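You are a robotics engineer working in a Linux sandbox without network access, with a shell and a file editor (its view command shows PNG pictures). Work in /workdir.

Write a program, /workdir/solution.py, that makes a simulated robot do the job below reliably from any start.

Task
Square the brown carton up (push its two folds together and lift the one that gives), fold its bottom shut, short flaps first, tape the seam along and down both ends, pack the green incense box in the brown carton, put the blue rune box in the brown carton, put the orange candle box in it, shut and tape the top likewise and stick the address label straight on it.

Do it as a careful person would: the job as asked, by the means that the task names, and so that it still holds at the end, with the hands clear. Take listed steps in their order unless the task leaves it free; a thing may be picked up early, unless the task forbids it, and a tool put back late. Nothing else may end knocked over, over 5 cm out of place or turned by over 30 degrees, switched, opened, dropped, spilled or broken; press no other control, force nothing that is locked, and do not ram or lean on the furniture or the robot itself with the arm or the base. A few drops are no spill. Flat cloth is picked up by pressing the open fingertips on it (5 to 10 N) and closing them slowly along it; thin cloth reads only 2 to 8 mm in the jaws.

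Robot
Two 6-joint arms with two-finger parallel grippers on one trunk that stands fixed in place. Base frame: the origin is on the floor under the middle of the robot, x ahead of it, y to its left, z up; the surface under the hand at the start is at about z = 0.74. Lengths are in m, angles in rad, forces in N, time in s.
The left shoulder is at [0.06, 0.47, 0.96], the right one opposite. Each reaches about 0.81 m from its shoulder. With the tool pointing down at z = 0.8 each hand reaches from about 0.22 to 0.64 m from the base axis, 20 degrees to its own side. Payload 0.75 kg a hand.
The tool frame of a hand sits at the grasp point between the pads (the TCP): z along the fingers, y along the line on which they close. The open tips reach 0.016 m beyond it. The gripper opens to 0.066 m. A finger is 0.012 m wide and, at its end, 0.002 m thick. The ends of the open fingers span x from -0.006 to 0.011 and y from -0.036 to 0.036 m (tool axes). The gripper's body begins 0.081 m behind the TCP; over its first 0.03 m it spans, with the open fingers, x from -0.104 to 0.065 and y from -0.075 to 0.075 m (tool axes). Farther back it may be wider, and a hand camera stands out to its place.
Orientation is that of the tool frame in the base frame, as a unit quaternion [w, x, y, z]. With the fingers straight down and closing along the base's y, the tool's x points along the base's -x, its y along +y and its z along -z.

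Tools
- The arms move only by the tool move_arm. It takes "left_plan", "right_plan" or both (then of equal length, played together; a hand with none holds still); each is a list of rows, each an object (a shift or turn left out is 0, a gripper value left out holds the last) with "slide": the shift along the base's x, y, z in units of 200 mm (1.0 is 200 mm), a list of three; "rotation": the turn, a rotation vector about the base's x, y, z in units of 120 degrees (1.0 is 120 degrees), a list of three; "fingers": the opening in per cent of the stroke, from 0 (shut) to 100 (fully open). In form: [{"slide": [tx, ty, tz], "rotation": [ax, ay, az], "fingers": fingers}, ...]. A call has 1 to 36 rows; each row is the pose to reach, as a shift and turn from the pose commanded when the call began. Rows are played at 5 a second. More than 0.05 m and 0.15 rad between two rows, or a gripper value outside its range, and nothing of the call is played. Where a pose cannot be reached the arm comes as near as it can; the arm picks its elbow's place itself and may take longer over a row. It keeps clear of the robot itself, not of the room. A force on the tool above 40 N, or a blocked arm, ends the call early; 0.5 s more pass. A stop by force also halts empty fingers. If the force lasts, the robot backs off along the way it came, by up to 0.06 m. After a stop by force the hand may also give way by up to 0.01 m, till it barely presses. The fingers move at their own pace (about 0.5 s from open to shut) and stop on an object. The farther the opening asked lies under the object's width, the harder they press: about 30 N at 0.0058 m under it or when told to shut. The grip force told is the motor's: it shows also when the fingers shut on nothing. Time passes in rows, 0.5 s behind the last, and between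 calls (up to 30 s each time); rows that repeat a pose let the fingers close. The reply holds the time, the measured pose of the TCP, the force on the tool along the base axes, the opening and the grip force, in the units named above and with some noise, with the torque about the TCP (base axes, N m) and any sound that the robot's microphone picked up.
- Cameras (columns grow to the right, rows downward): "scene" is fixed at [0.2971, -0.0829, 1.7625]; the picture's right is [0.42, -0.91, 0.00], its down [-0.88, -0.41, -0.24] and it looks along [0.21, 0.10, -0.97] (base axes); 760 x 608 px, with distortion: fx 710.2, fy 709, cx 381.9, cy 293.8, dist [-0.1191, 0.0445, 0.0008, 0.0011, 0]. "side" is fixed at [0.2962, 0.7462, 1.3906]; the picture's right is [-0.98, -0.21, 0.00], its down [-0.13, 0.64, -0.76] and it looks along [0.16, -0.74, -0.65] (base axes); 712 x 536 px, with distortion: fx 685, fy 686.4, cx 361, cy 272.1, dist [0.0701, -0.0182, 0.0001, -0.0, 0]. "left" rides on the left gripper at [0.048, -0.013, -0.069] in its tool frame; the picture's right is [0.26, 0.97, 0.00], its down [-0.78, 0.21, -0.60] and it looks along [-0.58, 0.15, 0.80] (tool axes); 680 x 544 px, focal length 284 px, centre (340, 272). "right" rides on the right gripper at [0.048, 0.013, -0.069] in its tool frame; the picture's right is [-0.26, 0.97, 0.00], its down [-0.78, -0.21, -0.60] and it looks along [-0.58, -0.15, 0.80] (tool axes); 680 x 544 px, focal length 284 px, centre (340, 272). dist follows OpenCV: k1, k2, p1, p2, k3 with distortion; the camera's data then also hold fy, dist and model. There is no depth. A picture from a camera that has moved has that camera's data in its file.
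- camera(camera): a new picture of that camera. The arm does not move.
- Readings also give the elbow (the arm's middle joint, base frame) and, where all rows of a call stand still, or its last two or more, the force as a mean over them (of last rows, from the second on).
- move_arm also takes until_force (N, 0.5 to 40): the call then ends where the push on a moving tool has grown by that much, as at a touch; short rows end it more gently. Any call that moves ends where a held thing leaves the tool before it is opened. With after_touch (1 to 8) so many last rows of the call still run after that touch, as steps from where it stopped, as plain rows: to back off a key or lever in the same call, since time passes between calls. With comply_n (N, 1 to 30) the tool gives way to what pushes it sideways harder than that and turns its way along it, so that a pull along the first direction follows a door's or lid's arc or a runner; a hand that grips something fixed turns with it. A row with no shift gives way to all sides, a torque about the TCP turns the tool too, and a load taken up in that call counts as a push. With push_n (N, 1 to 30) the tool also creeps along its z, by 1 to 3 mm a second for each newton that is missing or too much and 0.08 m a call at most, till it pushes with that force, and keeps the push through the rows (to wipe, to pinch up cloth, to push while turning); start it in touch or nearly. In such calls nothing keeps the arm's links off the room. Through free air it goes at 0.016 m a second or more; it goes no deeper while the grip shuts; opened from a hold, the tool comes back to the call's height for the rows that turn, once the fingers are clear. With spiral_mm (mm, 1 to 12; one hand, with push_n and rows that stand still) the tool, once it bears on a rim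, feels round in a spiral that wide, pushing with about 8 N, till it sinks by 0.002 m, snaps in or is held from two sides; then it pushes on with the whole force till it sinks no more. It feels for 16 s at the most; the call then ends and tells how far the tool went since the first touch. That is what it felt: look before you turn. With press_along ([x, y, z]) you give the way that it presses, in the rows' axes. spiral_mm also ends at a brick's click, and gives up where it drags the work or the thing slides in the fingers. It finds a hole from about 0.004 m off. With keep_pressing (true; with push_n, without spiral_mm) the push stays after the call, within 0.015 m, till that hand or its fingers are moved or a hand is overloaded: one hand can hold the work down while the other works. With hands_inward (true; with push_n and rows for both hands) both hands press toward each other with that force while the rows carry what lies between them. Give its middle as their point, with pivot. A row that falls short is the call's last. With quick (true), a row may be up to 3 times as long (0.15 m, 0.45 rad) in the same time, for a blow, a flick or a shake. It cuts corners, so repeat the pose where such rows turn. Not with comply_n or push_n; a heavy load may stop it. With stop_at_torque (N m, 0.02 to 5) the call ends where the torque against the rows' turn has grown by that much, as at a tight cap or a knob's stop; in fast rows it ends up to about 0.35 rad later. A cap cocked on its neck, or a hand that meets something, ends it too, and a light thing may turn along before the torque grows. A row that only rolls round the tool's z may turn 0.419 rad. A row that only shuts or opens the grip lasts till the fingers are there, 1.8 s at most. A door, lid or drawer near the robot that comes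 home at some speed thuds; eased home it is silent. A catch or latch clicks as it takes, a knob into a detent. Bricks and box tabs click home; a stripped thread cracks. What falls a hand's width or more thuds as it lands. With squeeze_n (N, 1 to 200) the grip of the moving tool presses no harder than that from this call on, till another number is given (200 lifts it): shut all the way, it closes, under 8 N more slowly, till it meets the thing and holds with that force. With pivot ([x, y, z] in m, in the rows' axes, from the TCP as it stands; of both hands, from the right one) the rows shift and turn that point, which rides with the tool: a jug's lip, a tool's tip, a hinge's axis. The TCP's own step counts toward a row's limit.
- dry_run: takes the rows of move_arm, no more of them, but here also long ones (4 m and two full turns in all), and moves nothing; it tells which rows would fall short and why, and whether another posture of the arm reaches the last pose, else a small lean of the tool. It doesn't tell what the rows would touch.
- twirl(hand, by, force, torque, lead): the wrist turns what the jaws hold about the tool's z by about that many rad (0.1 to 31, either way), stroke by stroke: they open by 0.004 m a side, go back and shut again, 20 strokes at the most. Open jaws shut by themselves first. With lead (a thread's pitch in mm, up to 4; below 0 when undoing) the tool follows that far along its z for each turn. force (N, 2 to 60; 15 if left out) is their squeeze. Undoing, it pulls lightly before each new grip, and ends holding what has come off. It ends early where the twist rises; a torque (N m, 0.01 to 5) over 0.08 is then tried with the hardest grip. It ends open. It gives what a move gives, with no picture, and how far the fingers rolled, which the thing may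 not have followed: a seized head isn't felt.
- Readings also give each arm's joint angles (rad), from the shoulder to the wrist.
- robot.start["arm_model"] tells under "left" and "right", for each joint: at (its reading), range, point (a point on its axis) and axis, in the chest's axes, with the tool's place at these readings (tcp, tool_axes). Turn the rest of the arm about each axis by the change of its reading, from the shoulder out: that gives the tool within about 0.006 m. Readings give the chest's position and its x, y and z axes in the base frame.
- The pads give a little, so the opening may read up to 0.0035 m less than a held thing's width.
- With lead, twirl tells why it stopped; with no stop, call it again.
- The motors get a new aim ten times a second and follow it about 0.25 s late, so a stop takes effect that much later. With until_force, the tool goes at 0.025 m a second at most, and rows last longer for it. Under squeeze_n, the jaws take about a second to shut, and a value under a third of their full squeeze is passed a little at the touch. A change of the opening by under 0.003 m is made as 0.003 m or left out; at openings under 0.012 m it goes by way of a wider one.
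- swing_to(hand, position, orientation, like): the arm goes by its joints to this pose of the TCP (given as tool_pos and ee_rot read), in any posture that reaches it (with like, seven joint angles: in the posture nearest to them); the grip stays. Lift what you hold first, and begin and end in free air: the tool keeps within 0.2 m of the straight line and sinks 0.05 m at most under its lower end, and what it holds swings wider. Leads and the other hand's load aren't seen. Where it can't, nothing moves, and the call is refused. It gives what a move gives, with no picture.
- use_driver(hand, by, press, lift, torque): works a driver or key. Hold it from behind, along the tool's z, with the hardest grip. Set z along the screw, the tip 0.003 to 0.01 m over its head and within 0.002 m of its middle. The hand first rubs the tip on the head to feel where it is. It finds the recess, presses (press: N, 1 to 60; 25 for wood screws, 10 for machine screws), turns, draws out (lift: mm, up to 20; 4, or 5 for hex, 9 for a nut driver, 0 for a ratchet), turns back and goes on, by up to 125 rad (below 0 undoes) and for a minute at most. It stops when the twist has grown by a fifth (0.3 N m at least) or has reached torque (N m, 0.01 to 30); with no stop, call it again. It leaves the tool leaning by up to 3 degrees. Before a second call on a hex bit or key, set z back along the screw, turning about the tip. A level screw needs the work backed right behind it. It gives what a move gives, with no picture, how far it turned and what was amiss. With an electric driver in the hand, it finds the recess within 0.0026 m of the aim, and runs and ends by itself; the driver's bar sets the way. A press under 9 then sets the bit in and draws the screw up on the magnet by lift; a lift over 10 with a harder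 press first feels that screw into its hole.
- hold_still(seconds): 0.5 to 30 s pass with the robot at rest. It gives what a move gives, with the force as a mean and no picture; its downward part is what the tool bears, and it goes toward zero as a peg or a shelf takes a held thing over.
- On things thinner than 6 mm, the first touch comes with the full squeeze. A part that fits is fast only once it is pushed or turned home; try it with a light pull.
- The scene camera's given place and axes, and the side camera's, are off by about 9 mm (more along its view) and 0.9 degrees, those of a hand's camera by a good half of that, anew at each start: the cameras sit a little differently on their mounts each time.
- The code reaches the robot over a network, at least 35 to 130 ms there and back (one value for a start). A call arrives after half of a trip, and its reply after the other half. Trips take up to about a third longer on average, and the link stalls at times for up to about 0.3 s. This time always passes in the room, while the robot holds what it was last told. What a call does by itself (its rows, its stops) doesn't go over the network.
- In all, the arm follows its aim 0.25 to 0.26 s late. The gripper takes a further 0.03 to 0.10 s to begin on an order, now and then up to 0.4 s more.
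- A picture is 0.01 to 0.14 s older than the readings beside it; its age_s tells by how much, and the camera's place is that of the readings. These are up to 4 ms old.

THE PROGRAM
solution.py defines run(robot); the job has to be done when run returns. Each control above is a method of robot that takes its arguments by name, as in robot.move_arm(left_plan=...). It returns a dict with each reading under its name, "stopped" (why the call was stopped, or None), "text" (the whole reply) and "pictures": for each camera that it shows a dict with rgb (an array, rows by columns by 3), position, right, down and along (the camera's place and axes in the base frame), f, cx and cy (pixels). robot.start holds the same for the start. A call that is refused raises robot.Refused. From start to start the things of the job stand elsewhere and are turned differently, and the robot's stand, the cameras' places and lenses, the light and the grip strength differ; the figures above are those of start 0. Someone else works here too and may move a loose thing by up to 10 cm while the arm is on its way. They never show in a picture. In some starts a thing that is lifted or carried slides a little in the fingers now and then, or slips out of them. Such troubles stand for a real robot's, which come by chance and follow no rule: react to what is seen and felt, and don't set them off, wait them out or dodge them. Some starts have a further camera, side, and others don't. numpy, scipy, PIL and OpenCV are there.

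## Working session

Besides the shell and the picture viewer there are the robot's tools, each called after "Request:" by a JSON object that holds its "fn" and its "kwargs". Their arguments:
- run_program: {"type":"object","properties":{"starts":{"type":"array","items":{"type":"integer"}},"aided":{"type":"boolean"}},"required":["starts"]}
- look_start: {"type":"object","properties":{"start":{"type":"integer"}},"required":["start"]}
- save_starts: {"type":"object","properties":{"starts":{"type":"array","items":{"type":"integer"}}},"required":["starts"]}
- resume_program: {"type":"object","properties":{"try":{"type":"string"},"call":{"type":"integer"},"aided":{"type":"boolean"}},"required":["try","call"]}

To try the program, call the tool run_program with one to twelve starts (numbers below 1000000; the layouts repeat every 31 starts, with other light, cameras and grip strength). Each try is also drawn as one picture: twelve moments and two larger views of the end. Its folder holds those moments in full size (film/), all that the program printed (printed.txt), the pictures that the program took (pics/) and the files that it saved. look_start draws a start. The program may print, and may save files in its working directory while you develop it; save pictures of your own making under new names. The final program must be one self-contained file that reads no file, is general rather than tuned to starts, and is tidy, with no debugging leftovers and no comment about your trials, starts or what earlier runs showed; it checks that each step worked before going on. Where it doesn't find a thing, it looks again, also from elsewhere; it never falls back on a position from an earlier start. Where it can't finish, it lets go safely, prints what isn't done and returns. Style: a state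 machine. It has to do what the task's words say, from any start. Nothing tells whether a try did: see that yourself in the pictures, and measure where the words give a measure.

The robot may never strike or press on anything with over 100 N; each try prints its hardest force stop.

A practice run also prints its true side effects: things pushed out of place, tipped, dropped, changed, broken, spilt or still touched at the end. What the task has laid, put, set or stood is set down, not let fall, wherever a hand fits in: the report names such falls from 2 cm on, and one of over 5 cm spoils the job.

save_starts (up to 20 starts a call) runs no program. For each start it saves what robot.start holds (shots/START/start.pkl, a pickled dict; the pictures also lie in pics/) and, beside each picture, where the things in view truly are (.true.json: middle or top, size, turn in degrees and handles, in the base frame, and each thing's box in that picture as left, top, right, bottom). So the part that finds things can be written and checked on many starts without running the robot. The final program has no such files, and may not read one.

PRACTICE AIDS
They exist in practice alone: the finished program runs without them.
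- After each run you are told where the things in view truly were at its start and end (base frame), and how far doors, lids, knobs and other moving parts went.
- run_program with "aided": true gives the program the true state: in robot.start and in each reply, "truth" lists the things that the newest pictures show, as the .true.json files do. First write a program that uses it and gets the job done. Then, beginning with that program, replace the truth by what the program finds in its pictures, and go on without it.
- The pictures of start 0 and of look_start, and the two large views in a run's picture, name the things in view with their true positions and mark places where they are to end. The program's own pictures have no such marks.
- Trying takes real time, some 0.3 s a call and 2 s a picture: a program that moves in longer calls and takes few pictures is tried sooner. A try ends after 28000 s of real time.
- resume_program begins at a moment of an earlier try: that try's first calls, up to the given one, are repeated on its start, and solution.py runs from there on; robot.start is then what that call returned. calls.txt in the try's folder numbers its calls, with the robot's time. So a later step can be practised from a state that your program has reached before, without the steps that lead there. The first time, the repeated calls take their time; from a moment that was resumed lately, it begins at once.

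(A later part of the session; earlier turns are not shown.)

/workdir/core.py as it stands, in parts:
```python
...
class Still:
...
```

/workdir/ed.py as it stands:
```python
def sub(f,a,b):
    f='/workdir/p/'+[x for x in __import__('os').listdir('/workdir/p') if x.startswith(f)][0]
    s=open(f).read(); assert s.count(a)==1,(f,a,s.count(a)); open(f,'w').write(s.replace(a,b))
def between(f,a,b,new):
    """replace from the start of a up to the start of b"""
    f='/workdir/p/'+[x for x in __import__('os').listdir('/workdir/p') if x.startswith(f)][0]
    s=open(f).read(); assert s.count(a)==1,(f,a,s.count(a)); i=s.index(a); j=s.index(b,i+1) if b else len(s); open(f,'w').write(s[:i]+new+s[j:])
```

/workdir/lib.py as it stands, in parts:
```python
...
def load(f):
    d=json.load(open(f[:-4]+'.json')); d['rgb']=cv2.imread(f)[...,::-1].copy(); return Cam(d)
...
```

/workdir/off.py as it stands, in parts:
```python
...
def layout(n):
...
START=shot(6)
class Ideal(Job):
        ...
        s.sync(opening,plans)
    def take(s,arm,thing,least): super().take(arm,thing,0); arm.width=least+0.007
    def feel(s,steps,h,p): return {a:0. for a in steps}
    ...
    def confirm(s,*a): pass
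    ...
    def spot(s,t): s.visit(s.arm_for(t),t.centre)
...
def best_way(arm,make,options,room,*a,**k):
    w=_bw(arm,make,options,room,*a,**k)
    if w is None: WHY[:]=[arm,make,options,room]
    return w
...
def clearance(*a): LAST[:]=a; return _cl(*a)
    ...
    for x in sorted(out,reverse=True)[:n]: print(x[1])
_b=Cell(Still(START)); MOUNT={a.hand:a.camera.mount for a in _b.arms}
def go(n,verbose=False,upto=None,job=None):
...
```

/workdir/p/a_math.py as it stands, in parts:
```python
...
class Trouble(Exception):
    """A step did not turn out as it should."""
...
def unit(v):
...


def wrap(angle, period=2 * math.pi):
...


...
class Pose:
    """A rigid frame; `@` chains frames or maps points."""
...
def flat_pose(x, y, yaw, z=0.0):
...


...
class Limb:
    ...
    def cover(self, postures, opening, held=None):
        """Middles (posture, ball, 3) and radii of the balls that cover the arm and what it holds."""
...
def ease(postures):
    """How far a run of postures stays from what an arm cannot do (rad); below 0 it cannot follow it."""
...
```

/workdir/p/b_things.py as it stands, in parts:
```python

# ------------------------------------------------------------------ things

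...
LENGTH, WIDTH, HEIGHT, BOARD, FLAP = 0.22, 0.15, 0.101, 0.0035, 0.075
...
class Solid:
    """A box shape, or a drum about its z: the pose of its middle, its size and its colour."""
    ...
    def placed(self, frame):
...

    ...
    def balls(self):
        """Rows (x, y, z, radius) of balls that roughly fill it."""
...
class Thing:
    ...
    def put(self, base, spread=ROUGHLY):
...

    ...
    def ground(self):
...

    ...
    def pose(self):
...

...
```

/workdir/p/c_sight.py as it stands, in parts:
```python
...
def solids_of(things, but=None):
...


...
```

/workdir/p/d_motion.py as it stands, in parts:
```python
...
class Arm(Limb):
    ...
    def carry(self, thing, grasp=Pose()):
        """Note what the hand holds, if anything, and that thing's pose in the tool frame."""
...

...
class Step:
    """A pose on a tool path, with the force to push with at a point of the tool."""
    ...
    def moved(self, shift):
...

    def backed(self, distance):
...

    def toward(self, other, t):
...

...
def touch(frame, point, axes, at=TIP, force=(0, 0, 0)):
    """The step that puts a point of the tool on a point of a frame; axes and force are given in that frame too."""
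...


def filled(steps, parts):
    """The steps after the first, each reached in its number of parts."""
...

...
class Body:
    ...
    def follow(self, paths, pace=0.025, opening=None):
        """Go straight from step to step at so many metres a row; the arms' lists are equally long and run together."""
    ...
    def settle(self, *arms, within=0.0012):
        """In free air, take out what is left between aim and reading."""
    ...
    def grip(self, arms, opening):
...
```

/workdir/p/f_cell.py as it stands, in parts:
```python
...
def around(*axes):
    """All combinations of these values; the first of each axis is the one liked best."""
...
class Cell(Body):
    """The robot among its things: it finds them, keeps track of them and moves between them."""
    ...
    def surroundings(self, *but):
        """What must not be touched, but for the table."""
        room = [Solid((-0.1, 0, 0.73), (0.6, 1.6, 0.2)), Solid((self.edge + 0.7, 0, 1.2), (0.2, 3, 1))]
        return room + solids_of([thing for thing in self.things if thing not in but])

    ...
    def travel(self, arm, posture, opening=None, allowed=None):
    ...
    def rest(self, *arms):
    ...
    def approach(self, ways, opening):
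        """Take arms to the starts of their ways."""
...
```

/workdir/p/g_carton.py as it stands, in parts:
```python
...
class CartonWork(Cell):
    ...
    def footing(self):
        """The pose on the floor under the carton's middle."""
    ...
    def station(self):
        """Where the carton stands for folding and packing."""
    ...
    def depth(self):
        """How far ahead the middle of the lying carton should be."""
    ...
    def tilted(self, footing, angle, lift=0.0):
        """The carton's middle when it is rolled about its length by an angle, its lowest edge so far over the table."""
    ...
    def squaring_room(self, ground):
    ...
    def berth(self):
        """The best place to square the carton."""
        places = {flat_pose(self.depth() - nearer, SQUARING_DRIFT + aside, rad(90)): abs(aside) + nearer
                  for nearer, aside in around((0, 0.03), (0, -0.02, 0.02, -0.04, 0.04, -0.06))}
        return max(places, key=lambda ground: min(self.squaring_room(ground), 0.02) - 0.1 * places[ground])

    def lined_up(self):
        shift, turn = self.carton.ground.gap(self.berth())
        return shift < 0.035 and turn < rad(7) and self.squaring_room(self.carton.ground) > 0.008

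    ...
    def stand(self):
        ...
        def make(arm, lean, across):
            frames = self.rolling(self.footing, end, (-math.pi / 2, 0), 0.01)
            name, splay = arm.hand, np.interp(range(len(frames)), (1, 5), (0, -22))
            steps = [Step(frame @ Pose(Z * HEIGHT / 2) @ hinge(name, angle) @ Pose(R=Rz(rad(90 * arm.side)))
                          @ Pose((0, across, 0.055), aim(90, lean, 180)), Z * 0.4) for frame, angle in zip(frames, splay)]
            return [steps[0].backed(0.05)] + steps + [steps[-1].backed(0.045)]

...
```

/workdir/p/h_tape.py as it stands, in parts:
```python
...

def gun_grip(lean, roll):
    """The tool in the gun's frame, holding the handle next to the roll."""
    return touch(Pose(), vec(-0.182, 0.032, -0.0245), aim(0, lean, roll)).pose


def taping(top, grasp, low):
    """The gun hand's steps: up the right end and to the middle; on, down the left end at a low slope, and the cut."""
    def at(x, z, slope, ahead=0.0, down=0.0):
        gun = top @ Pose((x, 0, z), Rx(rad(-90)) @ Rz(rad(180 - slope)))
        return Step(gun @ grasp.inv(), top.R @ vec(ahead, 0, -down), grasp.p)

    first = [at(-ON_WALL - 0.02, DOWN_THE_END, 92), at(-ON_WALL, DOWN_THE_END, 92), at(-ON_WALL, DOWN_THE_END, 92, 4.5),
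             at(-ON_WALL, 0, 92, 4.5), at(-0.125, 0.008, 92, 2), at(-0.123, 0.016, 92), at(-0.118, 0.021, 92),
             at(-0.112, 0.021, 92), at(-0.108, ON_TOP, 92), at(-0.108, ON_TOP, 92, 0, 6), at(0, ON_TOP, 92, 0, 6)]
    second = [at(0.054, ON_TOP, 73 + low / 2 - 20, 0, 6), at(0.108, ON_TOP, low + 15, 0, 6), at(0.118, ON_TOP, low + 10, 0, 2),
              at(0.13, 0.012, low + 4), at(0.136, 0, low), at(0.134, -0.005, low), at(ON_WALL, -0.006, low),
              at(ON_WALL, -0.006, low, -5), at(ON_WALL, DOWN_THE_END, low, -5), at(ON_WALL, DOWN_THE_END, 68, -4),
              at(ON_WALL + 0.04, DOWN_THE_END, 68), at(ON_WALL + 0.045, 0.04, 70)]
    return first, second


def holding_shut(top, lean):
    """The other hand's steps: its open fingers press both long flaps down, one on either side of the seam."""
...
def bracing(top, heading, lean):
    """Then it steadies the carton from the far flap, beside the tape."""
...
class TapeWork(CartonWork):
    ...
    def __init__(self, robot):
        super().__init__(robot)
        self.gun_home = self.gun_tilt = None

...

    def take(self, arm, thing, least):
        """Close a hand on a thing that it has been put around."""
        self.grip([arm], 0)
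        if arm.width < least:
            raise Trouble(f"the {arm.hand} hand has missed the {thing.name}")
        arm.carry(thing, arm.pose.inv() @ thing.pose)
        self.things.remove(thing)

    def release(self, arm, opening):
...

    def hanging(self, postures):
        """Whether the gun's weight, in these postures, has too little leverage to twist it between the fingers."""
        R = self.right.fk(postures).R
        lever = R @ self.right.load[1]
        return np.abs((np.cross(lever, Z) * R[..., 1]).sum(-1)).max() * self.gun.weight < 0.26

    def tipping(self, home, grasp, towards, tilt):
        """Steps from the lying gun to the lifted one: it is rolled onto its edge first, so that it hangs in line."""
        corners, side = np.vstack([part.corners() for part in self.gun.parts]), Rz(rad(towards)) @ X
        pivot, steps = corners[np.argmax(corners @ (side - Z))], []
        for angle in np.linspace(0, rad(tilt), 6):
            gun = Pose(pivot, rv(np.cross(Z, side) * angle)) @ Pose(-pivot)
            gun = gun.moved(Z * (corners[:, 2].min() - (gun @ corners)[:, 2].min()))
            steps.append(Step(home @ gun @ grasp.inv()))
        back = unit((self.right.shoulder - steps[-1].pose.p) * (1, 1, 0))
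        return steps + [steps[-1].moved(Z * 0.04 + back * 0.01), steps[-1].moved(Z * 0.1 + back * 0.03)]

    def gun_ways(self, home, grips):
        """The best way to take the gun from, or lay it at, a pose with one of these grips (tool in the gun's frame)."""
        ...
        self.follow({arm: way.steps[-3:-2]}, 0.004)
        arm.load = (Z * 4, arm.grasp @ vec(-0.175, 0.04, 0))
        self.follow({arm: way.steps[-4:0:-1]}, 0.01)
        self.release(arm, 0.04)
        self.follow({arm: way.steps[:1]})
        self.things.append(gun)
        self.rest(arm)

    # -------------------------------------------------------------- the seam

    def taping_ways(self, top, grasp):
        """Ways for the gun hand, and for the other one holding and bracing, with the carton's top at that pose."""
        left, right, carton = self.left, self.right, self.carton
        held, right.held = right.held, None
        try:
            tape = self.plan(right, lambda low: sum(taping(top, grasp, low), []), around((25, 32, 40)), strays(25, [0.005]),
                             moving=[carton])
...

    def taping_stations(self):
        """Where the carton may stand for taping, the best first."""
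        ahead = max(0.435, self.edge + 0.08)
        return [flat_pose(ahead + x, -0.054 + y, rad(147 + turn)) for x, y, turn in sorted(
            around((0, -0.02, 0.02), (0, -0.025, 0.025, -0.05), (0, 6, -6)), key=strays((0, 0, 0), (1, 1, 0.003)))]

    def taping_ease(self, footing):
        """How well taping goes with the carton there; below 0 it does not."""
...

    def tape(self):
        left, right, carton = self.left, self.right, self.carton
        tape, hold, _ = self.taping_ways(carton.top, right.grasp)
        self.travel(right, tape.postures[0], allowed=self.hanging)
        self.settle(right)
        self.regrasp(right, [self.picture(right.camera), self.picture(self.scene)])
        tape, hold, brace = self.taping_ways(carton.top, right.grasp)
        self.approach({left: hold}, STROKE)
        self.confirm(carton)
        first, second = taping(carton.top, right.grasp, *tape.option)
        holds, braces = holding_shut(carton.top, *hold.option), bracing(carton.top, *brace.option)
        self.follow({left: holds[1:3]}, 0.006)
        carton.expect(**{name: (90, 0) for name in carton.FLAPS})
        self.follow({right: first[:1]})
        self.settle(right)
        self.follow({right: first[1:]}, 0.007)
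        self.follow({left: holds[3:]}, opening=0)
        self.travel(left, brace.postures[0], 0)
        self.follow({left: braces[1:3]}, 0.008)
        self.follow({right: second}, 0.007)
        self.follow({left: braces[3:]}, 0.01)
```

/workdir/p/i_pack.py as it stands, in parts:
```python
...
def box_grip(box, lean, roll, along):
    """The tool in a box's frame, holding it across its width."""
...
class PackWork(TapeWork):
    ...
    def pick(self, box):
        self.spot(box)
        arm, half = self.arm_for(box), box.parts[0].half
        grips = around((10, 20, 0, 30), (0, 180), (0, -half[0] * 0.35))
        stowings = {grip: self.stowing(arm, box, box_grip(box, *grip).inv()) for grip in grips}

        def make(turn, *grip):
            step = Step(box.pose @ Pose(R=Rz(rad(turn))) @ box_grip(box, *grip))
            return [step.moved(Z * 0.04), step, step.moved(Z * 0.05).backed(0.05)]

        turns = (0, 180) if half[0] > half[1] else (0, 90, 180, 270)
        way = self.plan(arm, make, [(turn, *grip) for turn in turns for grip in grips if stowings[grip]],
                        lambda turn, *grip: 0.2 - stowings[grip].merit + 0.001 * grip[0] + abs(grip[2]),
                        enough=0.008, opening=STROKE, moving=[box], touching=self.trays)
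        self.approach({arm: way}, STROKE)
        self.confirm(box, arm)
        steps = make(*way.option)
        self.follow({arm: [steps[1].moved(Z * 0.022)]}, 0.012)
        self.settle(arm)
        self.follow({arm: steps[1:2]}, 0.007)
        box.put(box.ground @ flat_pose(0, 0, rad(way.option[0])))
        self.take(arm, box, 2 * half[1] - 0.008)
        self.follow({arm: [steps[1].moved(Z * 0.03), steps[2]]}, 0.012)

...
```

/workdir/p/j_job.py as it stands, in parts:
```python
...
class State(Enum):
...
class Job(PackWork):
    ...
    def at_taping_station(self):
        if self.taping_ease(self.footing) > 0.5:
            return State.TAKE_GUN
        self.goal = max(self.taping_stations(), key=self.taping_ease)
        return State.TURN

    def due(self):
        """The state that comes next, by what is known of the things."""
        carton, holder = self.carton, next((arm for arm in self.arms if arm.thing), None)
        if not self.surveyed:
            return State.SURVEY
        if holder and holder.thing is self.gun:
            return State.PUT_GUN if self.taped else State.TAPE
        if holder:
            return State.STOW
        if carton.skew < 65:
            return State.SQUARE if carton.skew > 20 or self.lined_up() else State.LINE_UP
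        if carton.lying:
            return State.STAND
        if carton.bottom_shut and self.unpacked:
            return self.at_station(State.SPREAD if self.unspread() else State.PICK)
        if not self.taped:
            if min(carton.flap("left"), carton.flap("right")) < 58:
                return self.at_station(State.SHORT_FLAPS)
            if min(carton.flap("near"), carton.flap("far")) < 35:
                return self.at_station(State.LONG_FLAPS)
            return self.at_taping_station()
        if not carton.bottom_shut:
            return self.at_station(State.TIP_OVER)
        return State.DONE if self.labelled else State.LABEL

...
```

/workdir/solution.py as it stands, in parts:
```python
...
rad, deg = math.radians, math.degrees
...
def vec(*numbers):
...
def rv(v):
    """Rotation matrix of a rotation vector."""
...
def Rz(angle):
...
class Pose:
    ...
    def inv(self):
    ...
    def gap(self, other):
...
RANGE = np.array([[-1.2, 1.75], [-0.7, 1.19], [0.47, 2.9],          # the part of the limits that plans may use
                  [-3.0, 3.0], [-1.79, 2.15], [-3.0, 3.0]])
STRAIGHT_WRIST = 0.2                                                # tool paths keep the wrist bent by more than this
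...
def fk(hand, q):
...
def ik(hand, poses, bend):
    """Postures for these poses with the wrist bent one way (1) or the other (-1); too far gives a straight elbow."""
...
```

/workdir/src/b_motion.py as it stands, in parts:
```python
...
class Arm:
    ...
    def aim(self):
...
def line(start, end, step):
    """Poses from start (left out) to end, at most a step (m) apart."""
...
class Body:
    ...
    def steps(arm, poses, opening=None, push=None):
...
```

View /workdir/v/m.png

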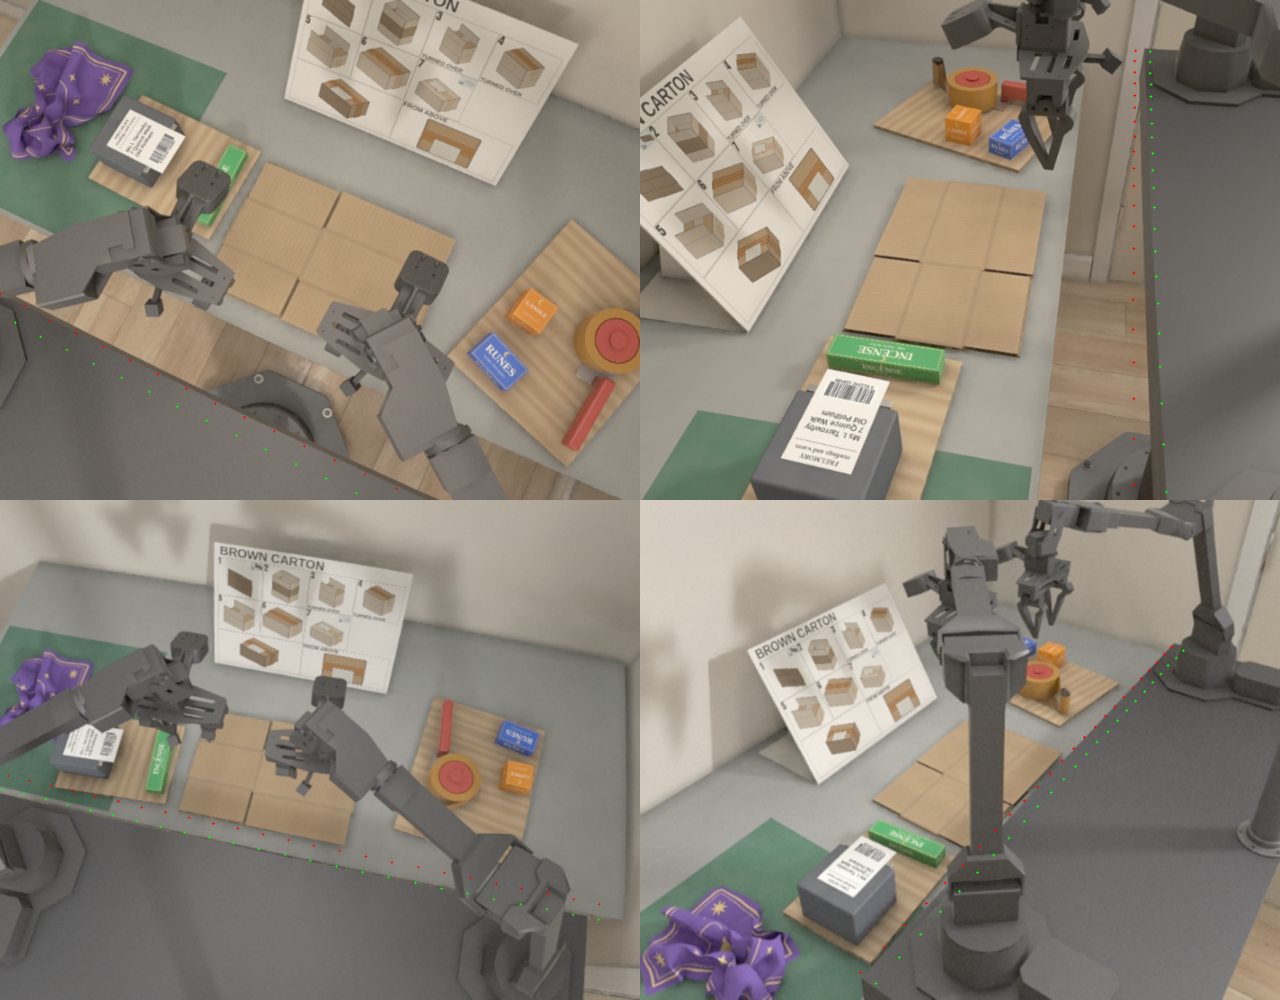

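```bash
cd /workdir; export OMP_NUM_THREADS=1 OPENBLAS_NUM_THREADS=1; python3 - <<'E'
from ed import *
sub('f','Solid((-0.1, 0, 0.73), (0.6, 1.6, 0.2))','Solid((-0.12, 0, 0.73), (0.6, 1.6, 0.2))')
between('g','        places = {flat_pose','    def lined_up','''        places = [flat_pose(self.depth(), SQUARING_DRIFT + aside, rad(90)) for aside in np.r_[-0.075:0.046:0.015]]
        return max(places, key=lambda ground: min(self.squaring_room(ground), 0.018) - 0.1 * abs(ground.p[1] - SQUARING_DRIFT))

''')
sub('g','[steps[0].backed(0.05)] + steps','[steps[0].backed(0.046)] + steps')
E
python3 - <<'E'
exec(open('off.py').read().split("if __name__")[0])
l=list(layout(4)); l6=layout(6)[5]; rel=flat_pose(*l6['tape gun board']).inv()@flat_pose(*l6['tape gun']); t=flat_pose(*l[5]['tape gun board'])
print(l[5]['tape gun board'],l6['tape gun board'],rel.p,deg(rel.yaw))
ob=flat_pose(*l6['blue rune box']).inv()@flat_pose(*l6['tape gun']); g=flat_pose(*l[5]['blue rune box'])@ob; l[5]['tape gun']=(*g.p[:2],g.yaw); print(l[5]['tape gun']); pickle.dump(tuple(l),open('v/lay4.pkl','wb'))
E
python3 off.py 6
```

```text
(np.float64(0.4970825539062803), np.float64(-0.48225465039126364), 1.8465366440974424) (np.float64(0.5560984800661494), np.float64(-0.4432902952179292), 1.8671989025477473) [-0.0852 -0.1452  0.    ] -80.8998932758343
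(np.float64(0.6528865444623368), np.float64(-0.5206365221720316), 0.43777610785247434)
SURVEY 0.0s [] []
LINE_UP 0.5s [('l', (), 0.37, 2), ('r', (), 0.51, 40), ('l', (-40, 20), 0.27, 40), ('r', (-40, 20), 0.26, 40)] []
SQUARE 0.1s [('l', (), 0.32, 16), ('r', (), 0.51, 17)] []
STAND 0.6s [('l', (25, -0.015), 0.29, 28), ('r', (25, -0.015), 0.29, 28)] []
SHORT_FLAPS 0.0s [('l', (0,), 0.62, 40), ('r', (0,), 0.63, 40)] []
LONG_FLAPS 0.1s [('r', (60,), 0.54, 40), ('l', (10,), 0.11, 40), ('l', (175, 48), 0.32, 40), ('r', (-25, 40), 0.22, 40)] []
TURN 0.1s [('l', (25, 30), 0.34, 40), ('r', (50, 50), 0.24, 40)] []
TAKE_GUN 0.1s [] []
6 FAIL 8 TAPE the right arm has no way to do this ['tape:179', 'taping_ways:153', 'plan:48', 'plan:62']
   (32,) bend -1 ease -0.13 at 10.7/23 st0 room 40 at 0.0 ball 39 vs None [0.8  0.   0.69] 99
   (40,) bend -1 ease -0.13 at 11.0/23 st0 room 40 at 0.0 ball 41 vs None [-0.12  0.    0.73] 101
   (25,) bend -1 ease -0.14 at 10.7/23 st0 room 40 at 0.0 ball 4 vs None [-0.12  0.    0.73] 76
   (40,) bend 1 ease -1.00 at 11.0/23 st0 room -1000 at 0.0 /workdir/p/f_cell.py:17: DeprecationWarning: Conversion of an array with ndim > 0 to a scalar is deprecated, and will error in future. Ensure you extract a single element from your array before performing this operation. (Deprecated NumPy 1.25.)
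  return lambda *option: float(np.abs(np.subtract(option, best)) @ weights)
```

```bash
cd /workdir; export OMP_NUM_THREADS=1 OPENBLAS_NUM_THREADS=1; cat > t8.py <<'E'
exec(open('off.py').read().split("if __name__")[0])
j=go(6,upto=lambda j,s:s is State.SHORT_FLAPS); L,R=j.arms
def best(arm,st):
    poses=[x.pose for x in st[:1]+filled(st,[3]*len(st))]; o=[]
    for b in(1,-1):
        q=arm.ik(poses,b); m=np.c_[q-RANGE[:,0],RANGE[:,1]-q,np.abs(q[:,4])-STRAIGHT_WRIST]; o.append((ease(q),'lhs'[m.min(0).argmin()//6]+str(m.min(0).argmin()%6)))
    return max(o)
for z in(0.917,0.844):
  for h in(125,135,145,155,165):
    print('top',z,'heading',h)
    for x in(0.40,0.435,0.47):
        s=f' x={x:.2f} '
        for y in(-0.13,-0.09,-0.05,-0.01,0.03):
            top=flat_pose(x,y,rad(h),z); e=max(best(R,sum(taping(top,gun_grip(5,180).inv(),low),[])) for low in(25,35))
            l=min(max(best(L,holding_shut(top,a)) for a in(42,50,58))[0],max(best(L,bracing(top,a,c)) for a in(120,135,150) for c in(50,58,66))[0])
            s+=f'| {e[0]:5.2f}{e[1]} {l:5.2f} '
        print(s)
E
python3 t8.py
```

```text
top 0.917 heading 125
 x=0.40 |  0.16s0  0.31 |  0.15s0  0.26 |  0.13s0  0.19 |  0.12s0  0.13 | -0.45l2  0.09 
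 x=0.43 |  0.16s0  0.18 |  0.14s0  0.29 |  0.11s0  0.22 |  0.08s0  0.17 | -0.47l2  0.13 
 x=0.47 |  0.14s0 -0.33 |  0.12s0  0.18 |  0.09s0  0.27 |  0.02l2  0.22 | -0.49l2  0.19 
top 0.917 heading 135
 x=0.40 |  0.16s0  0.35 |  0.15s0  0.34 |  0.13s0  0.26 |  0.11s0  0.19 |  0.07s0  0.12 
 x=0.43 |  0.16s0  0.30 |  0.14s0  0.35 |  0.11s0  0.27 |  0.08s0  0.19 |  0.04s0  0.13 
 x=0.47 |  0.15s0  0.20 |  0.12s0  0.33 |  0.09s0  0.29 |  0.04s0  0.21 | -0.01s0  0.15 
top 0.917 heading 145
 x=0.40 |  0.17s0  0.38 |  0.15s0  0.46 |  0.13s0  0.40 |  0.10s0  0.32 |  0.06s0  0.26 
 x=0.43 |  0.18s0  0.33 |  0.15s0  0.43 |  0.12s0  0.39 |  0.08s0  0.31 |  0.03s0  0.24 
 x=0.47 |  0.16s0  0.28 |  0.14s0  0.37 |  0.10s0  0.39 |  0.05s0  0.31 |  0.00s0  0.23 
top 0.917 heading 155
 x=0.40 |  0.14s0  0.39 |  0.16s0  0.44 |  0.15s0  0.47 |  0.13s0  0.49 |  0.08s0  0.43 
 x=0.43 |  0.09s0  0.37 |  0.10s0  0.43 |  0.10s0  0.52 |  0.09s0  0.47 |  0.06s0  0.39 
 x=0.47 |  0.08s0  0.32 |  0.07s0  0.39 |  0.05s0  0.42 |  0.03s0  0.45 |  0.01s0  0.37 
top 0.917 heading 165
 x=0.40 |  0.08s0  0.31 |  0.08s0  0.33 |  0.08s0  0.35 |  0.06s0  0.41 |  0.03s0  0.46 
 x=0.43 |  0.16s0  0.27 |  0.12s0  0.42 |  0.09s0  0.41 |  0.06s0  0.45 |  0.02s0  0.52 
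 x=0.47 |  0.24s0  0.13 |  0.18s0  0.41 |  0.13s0  0.49 |  0.08s0  0.49 | -0.31l2  0.54 
top 0.844 heading 125
 x=0.40 |  0.22h0  0.17 |  0.22h0  0.07 |  0.22h0 -0.01 |  0.07h1 -0.05 | -0.40l2  0.00 
 x=0.43 |  0.30h0  0.07 |  0.29h0  0.11 |  0.22h1  0.03 |  0.05h1 -0.03 | -0.42l2  0.00 
 x=0.47 |  0.37h0 -0.28 |  0.33h1  0.07 |  0.21h1  0.09 |  0.03h1  0.03 | -0.44l2  0.02 
top 0.844 heading 135
 x=0.40 |  0.19h0  0.26 |  0.19h0  0.18 |  0.19h0  0.09 |  0.19h0  0.06 |  0.15h1  0.05 
 x=0.43 |  0.28h0  0.21 |  0.27h0  0.18 |  0.26h0  0.09 |  0.25h0  0.01 |  0.14h1 -0.01 
 x=0.47 |  0.36h0  0.09 |  0.34s0  0.21 |  0.30s0  0.11 |  0.25s0  0.03 |  0.12h1 -0.05 
top 0.844 heading 145
 x=0.40 |  0.17h0  0.30 |  0.17h0  0.34 |  0.17h0  0.29 |  0.17h0  0.26 |  0.17h0  0.23 
 x=0.43 |  0.27h0  0.24 |  0.26h0  0.31 |  0.26h0  0.24 |  0.25h0  0.19 |  0.23s0  0.16 
 x=0.47 |  0.36s0  0.16 |  0.34s0  0.27 |  0.32s0  0.24 |  0.27s0  0.15 |  0.20s0  0.10 
top 0.844 heading 155
 x=0.40 |  0.19h0  0.31 |  0.18h0  0.40 |  0.18h0  0.44 |  0.18h0  0.42 |  0.18h0  0.43 
 x=0.43 |  0.31h0  0.28 |  0.29h0  0.32 |  0.28h0  0.40 |  0.27h0  0.39 |  0.24s0  0.36 
 x=0.47 |  0.34s0  0.22 |  0.32s0  0.30 |  0.28s0  0.33 |  0.24s0  0.34 |  0.19s0  0.30 
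top 0.844 heading 165
 x=0.40 |  0.25h0  0.25 |  0.24h0  0.32 |  0.23h0  0.38 |  0.22h0  0.44 |  0.22h0  0.46 
 x=0.43 |  0.36h2  0.21 |  0.37h0  0.34 |  0.34s0  0.40 |  0.28h1  0.47 |  0.20h1  0.46 
 x=0.47 |  0.29h1  0.16 |  0.25h1  0.31 |  0.20h1  0.39 |  0.12h1  0.45 | -0.09l2  0.49 
```

```bash
cd /workdir; export OMP_NUM_THREADS=1 OPENBLAS_NUM_THREADS=1; cat > t9.py <<'E'
exec(open('off.py').read().split("if __name__")[0])
rows=[]
for n in range(31):
    j=go(n,upto=lambda j,s:s is not State.SURVEY); j.things.remove(j.carton); s='%2d %4.0f %.2f,%.2f '%(n,deg(wrap(j.gun.ground.yaw)),*j.gun.ground.p[:2])
    for lean,roll in((15,180),(5,180),(-5,180),(-15,180),(5,0),(-10,0)):
        try: w=j.gun_ways(j.gun.pose,[gun_grip(lean,roll)]); s+='| %4d %2d %.2f %2.0f'%(*w.option[1:],ease(w.postures),w.room*1e3)
        except Trouble: s+='|'+' '*16
    rows.append((deg(wrap(j.gun.ground.yaw+0.3)),s))
for r in sorted(rows): print(r[1])
E
python3 t9.py
```

```text
26  172 0.45,-0.27 |                |                |   80 58 0.20 20|   80 58 0.32 15|                |                
14  177 0.34,-0.29 |   92 58 0.26 21|   92 58 0.37 25|  -80 58 0.17 40|  -80 58 0.26 40|  -80 48 0.17 40|  -80 58 0.23 40
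16 -178 0.31,-0.27 |   92 58 0.30 21|   92 58 0.40 25|  -80 58 0.21 40|  -80 58 0.29 40|  -80 48 0.18 40|  -80 58 0.27 40
 9 -175 0.34,-0.32 |   80 58 0.27 30|   92 58 0.27 25|  -80 58 0.28 40|  -92 58 0.22 33|  -80 58 0.03 40|  -92 58 0.08 33
12 -164 0.32,-0.33 |  -80 58 0.18 40|  -80 58 0.29 40|  -92 58 0.22 34|  -92 58 0.30 33|                |                
 1 -159 0.37,-0.36 |  -80 58 0.18 33|  -80 58 0.29 40|  -92 58 0.21 34|  -92 58 0.30 33|                |                
30 -156 0.38,-0.41 |  -80 58 0.15 40|  -80 58 0.31 40|  -92 58 0.26 34|  -92 58 0.35 33|   80 58 0.05 22|   80 58 0.11 16
13 -153 0.36,-0.38 |  -80 58 0.21 40|  -80 58 0.36 40|  -92 58 0.28 34|  -92 58 0.36 33|   80 58 0.02 22|   80 58 0.07 16
 5 -151 0.40,-0.31 |                |  -80 58 0.11 40|  -80 58 0.25 40|  -92 58 0.18 33|                |                
 7 -150 0.36,-0.38 |  -80 58 0.23 40|  -92 58 0.21 24|  -92 58 0.31 25|  -92 58 0.34 24|   80 58 0.06 22|   80 58 0.12 16
22  -84 0.33,-0.56 |   92 48 0.22 32|   92 48 0.24 34|   92 48 0.27 24|   92 48 0.30 19|   92 48 0.24 30|   92 48 0.29 19
15  -68 0.42,-0.60 |   92 48 0.25 34|   92 48 0.22 33|   92 48 0.19 23|  -80 58 0.17 40|   92 48 0.21 30|  -80 48 0.21 40
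23  -67 0.48,-0.73 |   92 48 0.30 19|   92 48 0.21 19|   92 48 0.11 20|  -92 58 0.08 33|  -80 58 0.20 40|  -92 58 0.40 33
20  -61 0.46,-0.65 |   92 48 0.31 33|   92 48 0.27 36|   92 48 0.20 25|  105 48 0.29 16|   92 48 0.27 32|  -92 58 0.24 33
25  -12 0.65,-0.59 |   92 58 0.01 21|                |                |                |  -92 58 0.43 34|  -92 58 0.32 33
 0   -9 0.65,-0.57 |                |                |                |                |  -92 58 0.43 34|  -92 58 0.31 33
24    7 0.72,-0.48 |  -92 58 0.05 30|                |                |                |  -92 58 0.21 34| -105 58 0.21 37
 8   10 0.70,-0.49 |  -92 58 0.20 30|  -92 58 0.11 33|  -92 58 0.06 34| -105 58 0.03 38|  -92 58 0.20 34| -105 58 0.20 37
19   12 0.71,-0.45 |  -92 58 0.13 27|  -92 58 0.05 31|  -92 58 0.02 30|                |  -92 58 0.22 31| -105 58 0.22 33
21   13 0.66,-0.52 |  -92 58 0.21 30|  -92 58 0.26 33|  -92 58 0.17 34| -105 58 0.13 38|  -92 58 0.24 34| -105 58 0.25 37
17   17 0.65,-0.50 |  -92 58 0.21 30|  -92 58 0.25 33| -105 58 0.24 35| -105 58 0.18 38|  -92 58 0.24 34| -105 58 0.24 37
18   17 0.69,-0.46 |  -92 58 0.25 30|  -92 58 0.22 33| -105 58 0.15 35| -105 58 0.11 38|  -92 58 0.20 34| -105 58 0.20 37
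 4   25 0.65,-0.52 | -105 58 0.23 26|  -92 48 0.22 40| -105 48 0.25 40| -105 48 0.18 40|  -92 48 0.21 40|   80 58 0.53 16
 6   26 0.72,-0.48 | -105 48 0.22 35| -105 48 0.15 40| -105 48 0.05 40|                |   80 58 0.50 22|   80 58 0.36 16
27   85 0.65,-0.31 |   92 58 0.13 21|  105 48 0.09 24|                |   80 58 0.13 15|                |   80 58 0.25 16
29   86 0.62,-0.27 |  105 48 0.27 17|  105 48 0.05 24|                |   80 58 0.13 15|                |   80 58 0.28 16
 2   89 0.65,-0.31 |   92 58 0.21 21|  105 48 0.18 24|                |   80 58 0.13 15|                |   80 58 0.17 16
28  100 0.46,-0.33 |   92 58 0.36 21|   92 58 0.15 25|  -92 48 0.06 40|  -92 48 0.10 40|  -92 48 0.02 40|  -92 48 0.09 40
10  100 0.50,-0.30 |   92 58 0.35 21|  105 48 0.26 24|  105 58 0.03 14|   80 58 0.11 15|                |   80 58 0.01 16
11  107 0.61,-0.29 |   92 58 0.05 21|   92 58 0.14 19|  105 58 0.20 14|   80 58 0.03 15|                |                
 3  116 0.60,-0.25 |                |                |   92 48 0.08 26|  105 48 0.06 23|                |                
```

```bash
cd /workdir; export OMP_NUM_THREADS=1 OPENBLAS_NUM_THREADS=1; cat > t8b.py <<'E'
exec(open('t8.py').read().split("for z in(0.917")[0])
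for z in(0.917,0.844):
  print('top',z)
  for lean,roll in((15,180),(5,180),(-5,180),(-15,180),(15,0),(5,0),(-10,0)):
    s=f'{lean:3d} {roll:3d} '
    for x,y,h in((.435,-.09,145),(.435,-.13,145),(.47,-.09,145),(.435,-.09,135),(.435,-.09,155),(.435,-.09,165),(.435,-.03,165),(.40,-.09,145),(.47,-.09,165)):
        top=flat_pose(x,y,rad(h),z); e=max(best(R,sum(taping(top,gun_grip(lean,roll).inv(),low),[])) for low in(25,35))
        s+=f'| {e[0]:5.2f}{e[1]}'
    print(s)
E
python3 t8b.py
```

```text
top 0.917
 15 180 | -0.14s0| -0.10s0| -0.13s0| -0.14s0| -0.08s0| -0.15s0| -0.18s0| -0.08s0| -0.04s0
  5 180 |  0.15s0|  0.18s0|  0.14s0|  0.14s0|  0.10s0|  0.12s0|  0.08s0|  0.15s0|  0.18s0
 -5 180 |  0.33h0|  0.35h0|  0.35s0|  0.32h0|  0.36s0|  0.43s0|  0.37h1|  0.24h0|  0.31h1
-15 180 |  0.42h0|  0.44h0|  0.51h0|  0.39h0|  0.48h0|  0.38h1|  0.30h1|  0.32h0|  0.25h1
 15   0 | -1.00s0| -1.00s0| -1.00s0| -1.00s0| -1.00s0| -1.00s0| -1.00s0| -1.00s0| -1.00s0
  5   0 | -1.00l5| -1.00l5| -1.00l5| -1.00l3| -1.00l5| -1.00l5| -1.00l3| -1.00l5| -1.00l5
-10   0 | -1.00l5| -1.00l5| -1.00l5| -1.00h5| -1.00l5|  0.16h3|  0.09h3| -1.00l5|  0.27h1
top 0.844
 15 180 |  0.10s0|  0.13s0|  0.08s0|  0.09s0|  0.12s0|  0.06s0|  0.03s0|  0.11s0|  0.09s0
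  5 180 |  0.26h0|  0.27h0|  0.34s0|  0.27h0|  0.29h0|  0.37h0|  0.31h1|  0.17h0|  0.25h1
 -5 180 |  0.33h0|  0.35h0|  0.43h0|  0.32h0|  0.38h0|  0.32h1|  0.25h1|  0.24h0|  0.20h1
-15 180 |  0.42h0|  0.37l4|  0.39h1|  0.39h0|  0.36h1|  0.23h1|  0.16h1|  0.32h0|  0.11h1
 15   0 | -1.00s0| -1.00l5| -1.00l5| -1.00s0| -1.00s0| -1.00l5| -1.00l5| -1.00l5| -1.00h5
  5   0 | -1.00l5| -1.00l5| -1.00l5| -1.00l5| -1.00l5| -1.00l5| -1.00l5| -1.00l5| -1.00l5
-10   0 | -1.00l5| -1.00l3| -1.00l3| -1.00l5| -1.00l5|  0.12h3|  0.06h3| -1.00l5|  0.14h1
```

```bash
cd /workdir; export OMP_NUM_THREADS=1 OPENBLAS_NUM_THREADS=1; python3 - <<'E'
from ed import *
between('h','def gun_grip','def taping(','''def gun_grip(lean):
    """The tool in the gun's frame, holding the handle as near to the roll as leaves that free to turn."""
    return touch(Pose(), vec(-0.1865 + 0.0009 * lean, 0.032, -0.0245 + 0.0001 * abs(lean)), aim(0, lean, 180)).pose


''')
between('h','    def tipping(self','    # ---------------------------------------------------------'+'----- the seam','''    def tipping(self, home, grasp, twist, towards, tilt):
        """Steps from over the lying gun to the lifted one. It is rolled onto its edge first, so that it hangs in line.

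        Where the wrist cannot turn far enough, it is twisted a little about the grip.
        """
        home = home @ flat_pose(*grasp.inv().p[:2], rad(twist)) @ Pose(-grasp.inv().p * (1, 1, 0))
        corners, side = np.vstack([part.corners() for part in self.gun.parts]), Rz(rad(towards)) @ X
        pivot, steps = corners[np.argmax(corners @ (side - Z))], []
        for angle in np.linspace(0, rad(tilt), 6):
            gun = Pose(pivot, rv(np.cross(Z, side) * angle)) @ Pose(-pivot)
            gun = gun.moved(Z * (corners[:, 2].min() - (gun @ corners)[:, 2].min()))
            steps.append(Step(home @ gun @ grasp.inv()))
        back = unit((self.right.shoulder - steps[-1].pose.p) * (1, 1, 0))
        return ([steps[0].moved(home.R @ vec(-0.005, 0, 0.055))] + steps
                + [steps[-1].moved(Z * 0.04 + back * 0.01), steps[-1].moved(Z * 0.1 + back * 0.03)])

    def gun_way(self, home, grasps):
        """The best way to take the gun from a pose, or lay it there, with one of these grasps."""
        arm, gun = self.right, self.gun
        solids, touchable = self.surroundings(gun, self.carton, *self.trays), [self.table] + solids_of(self.trays)
        held = np.vstack([part.placed(grasps[0]).balls() for part in gun.parts])

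        def room(postures):
            return np.minimum(clearance(arm.cover(postures, 0.04), solids, touchable),
                              clearance(arm.cover(postures, 0.02, held), solids) + 0.005)

        def cost(k, twist, towards, tilt):
            return 0.03 * k + 0.005 * abs(twist) + 0.002 * abs(abs(towards) - 92) + 0.004 * abs(tilt - 58) + 0.03 * (towards > 0)

        options = around(range(len(grasps)), (0, 8, -8, 15, -15), (-92, -105, -80, 92, 105, 80), (58, 48, 70))
        way = best_way(arm, lambda k, *rest: self.tipping(home, grasps[k], *rest), options, room, cost)
        if way is None:
            raise Trouble("the tape gun is out of reach")
        return way

    def fetching(self):
        """The best way to take the gun from where it lies, and the grasp that it gives."""
        grasps = [gun_grip(lean).inv() for lean in (-5, -15, 5)]
        way = self.gun_way(self.gun.pose, grasps)
        return way, grasps[way.option[0]]

    def take_gun(self):
        arm, gun = self.right, self.gun
        self.spot(gun)
        way, grasp = self.fetching()
        self.approach({arm: way}, 0.04)
        self.confirm(gun, arm)
        steps = self.tipping(gun.pose, grasp, *way.option[1:])
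        self.follow({arm: [steps[1].toward(steps[0], 0.25)]}, 0.015)
        self.settle(arm)
        self.follow({arm: [steps[1].moved(-Z * 0.001)]}, 0.004)
        self.gun_home = gun.pose
        self.take(arm, gun, grasp, 0.012)
        arm.load = (Z * 4, grasp @ vec(-0.175, 0.04, 0))
        self.follow({arm: steps[2:-2]}, 0.01)
        arm.carry(gun, grasp)
        self.follow({arm: steps[-2:]}, 0.012)

    def put_gun_back(self):
        arm, gun = self.right, self.gun
        way = self.gun_way(self.gun_home, [arm.grasp])
        self.travel(arm, way.postures[-1], allowed=self.hanging)
        self.follow({arm: [way.steps[-2], way.steps[-3].moved(Z * 0.012)]}, 0.02)
        self.settle(arm)
        self.follow({arm: way.steps[-3:-2]}, 0.004)
        arm.load = (Z * 4, arm.grasp @ vec(-0.175, 0.04, 0))
        self.follow({arm: way.steps[-4:0:-1]}, 0.01)
        laid = arm.aim @ arm.grasp
        gun.put(flat_pose(*laid.p[:2], laid.yaw))
        self.release(arm, 0.04)
        self.follow({arm: way.steps[:1]})
        self.things.append(gun)
        self.rest(arm)

''')
sub('h','def take(self, arm, thing, least):','def take(self, arm, thing, grasp, least):')
sub('h','arm.carry(thing, arm.pose.inv() @ thing.pose)','arm.carry(thing, grasp)')
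sub('h','self.gun_home = self.gun_tilt = None','self.gun_home = None')
between('h','    def taping_stations','    def tape(self','''    def taping_ease(self, footing, grasp):
        """How well taping goes with the carton there, up to 1; below 0 it does not."""
        try:
            ways = self.taping_ways(self.tilted(footing, 0) @ Pose(Z * HEIGHT / 2), grasp)
        except Trouble:
            return -1.0
        return min(min(ease(way.postures) / 0.15, way.room / 0.012, 1.0) for way in ways)

    def taping_station(self, grasp):
        """The best place for the carton to be taped."""
        places = {flat_pose(max(0.435, self.edge + 0.08) + x, y - 0.06, rad(150 + turn)): abs(x) + abs(y) + abs(turn) * 0.003
                  for x, y, turn in around((0, 0.025), (0, -0.03, 0.03), (0, 8, -8))}
        return max(places, key=lambda footing: self.taping_ease(footing, grasp) - places[footing])

''')
between('j','        if self.taping_ease(self.footing)','    def due(','''        grasp = self.fetching()[1]
        if self.footing.gap(self.station())[1] > rad(40) and self.taping_ease(self.footing, grasp) > 0.5:
            return State.TAKE_GUN
        self.goal = self.taping_station(grasp)
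        return State.TURN

''')
sub('i','''        box.put(box.ground @ flat_pose(0, 0, rad(way.option[0])))
        self.take(arm, box, 2 * half[1] - 0.008)''','''        self.take(arm, box, box_grip(box, *way.option[1:]).inv(), 2 * half[1] - 0.008)''')
s=open('off.py').read()
s=s.replace("def take(s,arm,thing,least): super().take(arm,thing,0)","def take(s,arm,thing,grasp,least): super().take(arm,thing,grasp,0)")
s=s.replace("_b=Cell(Still(START))","""_gw=Job.gun_way
def gun_way(s,*a):
    w=_gw(s,*a); s.ws.append(('gun',w.option,round(ease(w.postures),2),round(w.room*1e3))); return w
Job.gun_way=gun_way
_b=Cell(Still(START))""")
open('off.py','w').write(s)
E
python3 off.py 6; cat > t9.py <<'E'
exec(open('off.py').read().split("if __name__")[0])
rows=[]
for n in range(31):
    j=go(n,upto=lambda j,s:s is not State.SURVEY); j.fetching()
    rows.append((deg(wrap(j.gun.ground.yaw+0.3)),'%d:%.0f %s'%(n,deg(wrap(j.gun.ground.yaw)),j.ws[-1][1:])))
print(' | '.join(r[1] for r in sorted(rows)))
E
python3 t9.py
```

```text
SURVEY 0.0s [] []
LINE_UP 0.5s [('l', (), 0.37, 2), ('r', (), 0.51, 40), ('l', (-40, 20), 0.27, 40), ('r', (-40, 20), 0.26, 40)] []
SQUARE 0.1s [('l', (), 0.32, 16), ('r', (), 0.51, 17)] []
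STAND 0.6s [('l', (25, -0.015), 0.29, 28), ('r', (25, -0.015), 0.29, 28)] []
SHORT_FLAPS 0.0s [('l', (0,), 0.62, 40), ('r', (0,), 0.63, 40)] []
LONG_FLAPS 0.1s [('r', (60,), 0.54, 40), ('l', (10,), 0.11, 40), ('l', (175, 48), 0.32, 40), ('r', (-25, 40), 0.22, 40)] []
TURN 0.1s [('l', (25, 30), 0.35, 37), ('r', (50, 50), 0.15, 40)] []
TAKE_GUN 0.2s [('gun', (0, -8, -105, 48), 0.17, 40)] []
6 FAIL 8 TAPE no free way for the right arm ['seal:95', 'tape:191', 'travel:46', 'route:92']
26:172 ((0, 0, 92, 58), 0.16, 17) | 14:177 ((0, 0, 92, 58), 0.45, 18) | 16:-178 ((0, 0, 92, 58), 0.47, 17) | 9:-175 ((0, 0, -80, 58), 0.25, 40) | 12:-164 ((0, 0, -92, 58), 0.19, 34) | 1:-159 ((0, 0, -92, 58), 0.18, 27) | 30:-156 ((0, 0, -92, 58), 0.24, 34) | 13:-153 ((0, 0, -92, 58), 0.25, 34) | 5:-151 ((0, 0, -80, 58), 0.23, 40) | 7:-150 ((0, 0, -92, 58), 0.29, 25) | 22:-84 ((0, 0, 92, 48), 0.27, 28) | 15:-68 ((0, 0, 92, 48), 0.19, 27) | 23:-67 ((2, 0, 92, 48), 0.21, 20) | 20:-61 ((0, 0, 92, 48), 0.21, 29) | 25:-12 ((0, -15, 92, 48), 0.18, 20) | 0:-9 ((0, -15, 92, 48), 0.16, 21) | 24:7 ((0, 15, -105, 48), 0.21, 28) | 8:10 ((0, 8, -105, 58), 0.19, 33) | 19:12 ((0, 8, -105, 58), 0.14, 24) | 21:13 ((0, 0, -92, 58), 0.19, 34) | 17:17 ((0, 0, -92, 58), 0.19, 34) | 18:17 ((0, 0, -92, 58), 0.15, 34) | 4:25 ((0, 0, -105, 48), 0.26, 40) | 6:26 ((0, -8, -105, 48), 0.17, 40) | 27:85 ((1, 0, 80, 58), 0.13, 19) | 29:86 ((1, 0, 80, 58), 0.14, 19) | 2:89 ((1, 0, 80, 58), 0.13, 19) | 28:100 ((1, 8, -80, 48), 0.19, 40) | 10:100 ((2, 0, 105, 48), 0.26, 24) | 11:107 ((0, 0, 105, 48), 0.19, 25) | 3:116 ((1, 8, 105, 58), 0.15, 21)
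```

```bash
cd /workdir; export OMP_NUM_THREADS=1 OPENBLAS_NUM_THREADS=1; python3 - <<'E'
from ed import *
between('h','    def hanging(self','    def tipping','''    def leverage(self, postures):
        """The torque (N m) with which the gun's weight would twist it between the fingers in these postures."""
        R = self.right.fk(postures).R
        return np.abs((np.cross(R @ self.right.load[1], Z) * R[..., 1]).sum(-1)) * self.gun.weight

    def carry_gun(self, posture):
        most = max(0.22, self.leverage(np.array([self.right.goal, posture])).max() + 0.015)
        self.travel(self.right, posture, allowed=lambda postures: self.leverage(postures).max() < most)

''')
sub('h','self.travel(arm, way.postures[-1], allowed=self.hanging)','self.carry_gun(way.postures[-1])')
sub('h','self.travel(right, tape.postures[0], allowed=self.hanging)','self.carry_gun(tape.postures[0])')
sub('h','0.004 * abs(tilt - 58)','0.007 * abs(tilt - 60)')
sub('h','(58, 48, 70))','(60, 52, 45))')
E
python3 off.py 6 | tail -22
```

```text
TAKE_GUN 0.2s [('gun', (0, -8, -105, 45), 0.2, 40)] []
TAPE 0.3s [('l', (135, 58), 0.36, 40), ('r', (25,), 0.28, 40), ('l', (50,), 0.38, 40), ('l', (135, 58), 0.36, 40)] []
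PUT_GUN 0.2s [('gun', (0, -8, -105, 45), 0.2, 40)] []
TURN 0.2s [('l', (25, 30), 0.35, 39), ('r', (50, 50), 0.15, 40)] []
TIP_OVER 0.1s [('l', (50, 12), 0.32, 25), ('r', (50, 12), 0.32, 40)] []
STAND 0.7s [('l', (25, -0.015), 0.31, 28), ('r', (25, -0.015), 0.3, 28)] []
SPREAD 0.0s [('l', (20, 40), 0.27, 40), ('r', (0, 40), 0.24, 40)] []
SPREAD 0.1s [('l', (0, 5), 0.6, 40), ('r', (-20, 15), 0.63, 15)] []
PICK 4.0s [('l', (0, 30, 0, 0), 0.47, 19)] []
STOW 0.2s [] []
PICK 2.7s [('r', (0, 0, 0, 0), 0.48, 22)] []
STOW 0.1s [] []
PICK 0.4s [('r', (90, 20, 0, 0), 0.22, 40)] []
STOW 0.0s [] []
SHORT_FLAPS 0.1s [('l', (0,), 0.5, 40), ('r', (0,), 0.5, 40)] []
LONG_FLAPS 0.1s [('r', (60,), 0.34, 40), ('l', (0,), 0.34, 40), ('l', (175, 48), 0.17, 40), ('r', (-10, 50), 0.25, 40)] []
TURN 0.7s [('l', (-25, 30), 0.39, 15), ('r', (50, 50), 0.01, 30)] []
TAKE_GUN 0.1s [('gun', (0, 0, -105, 45), 0.2, 40)] []
TAPE 0.1s [('l', (135, 58), 0.31, 40), ('r', (40,), 0.35, 34), ('l', (50,), 0.29, 40), ('l', (135, 58), 0.31, 40)] []
PUT_GUN 0.2s [('gun', (0, 0, -105, 45), 0.2, 40)] []
LABEL 0.1s [('l', (30, 90), 0.4, 40), ('l', (180, 1), 0.38, 22), ('r', (150, 45), 0.41, 28)] []
6 DONE 28 14s set()
```

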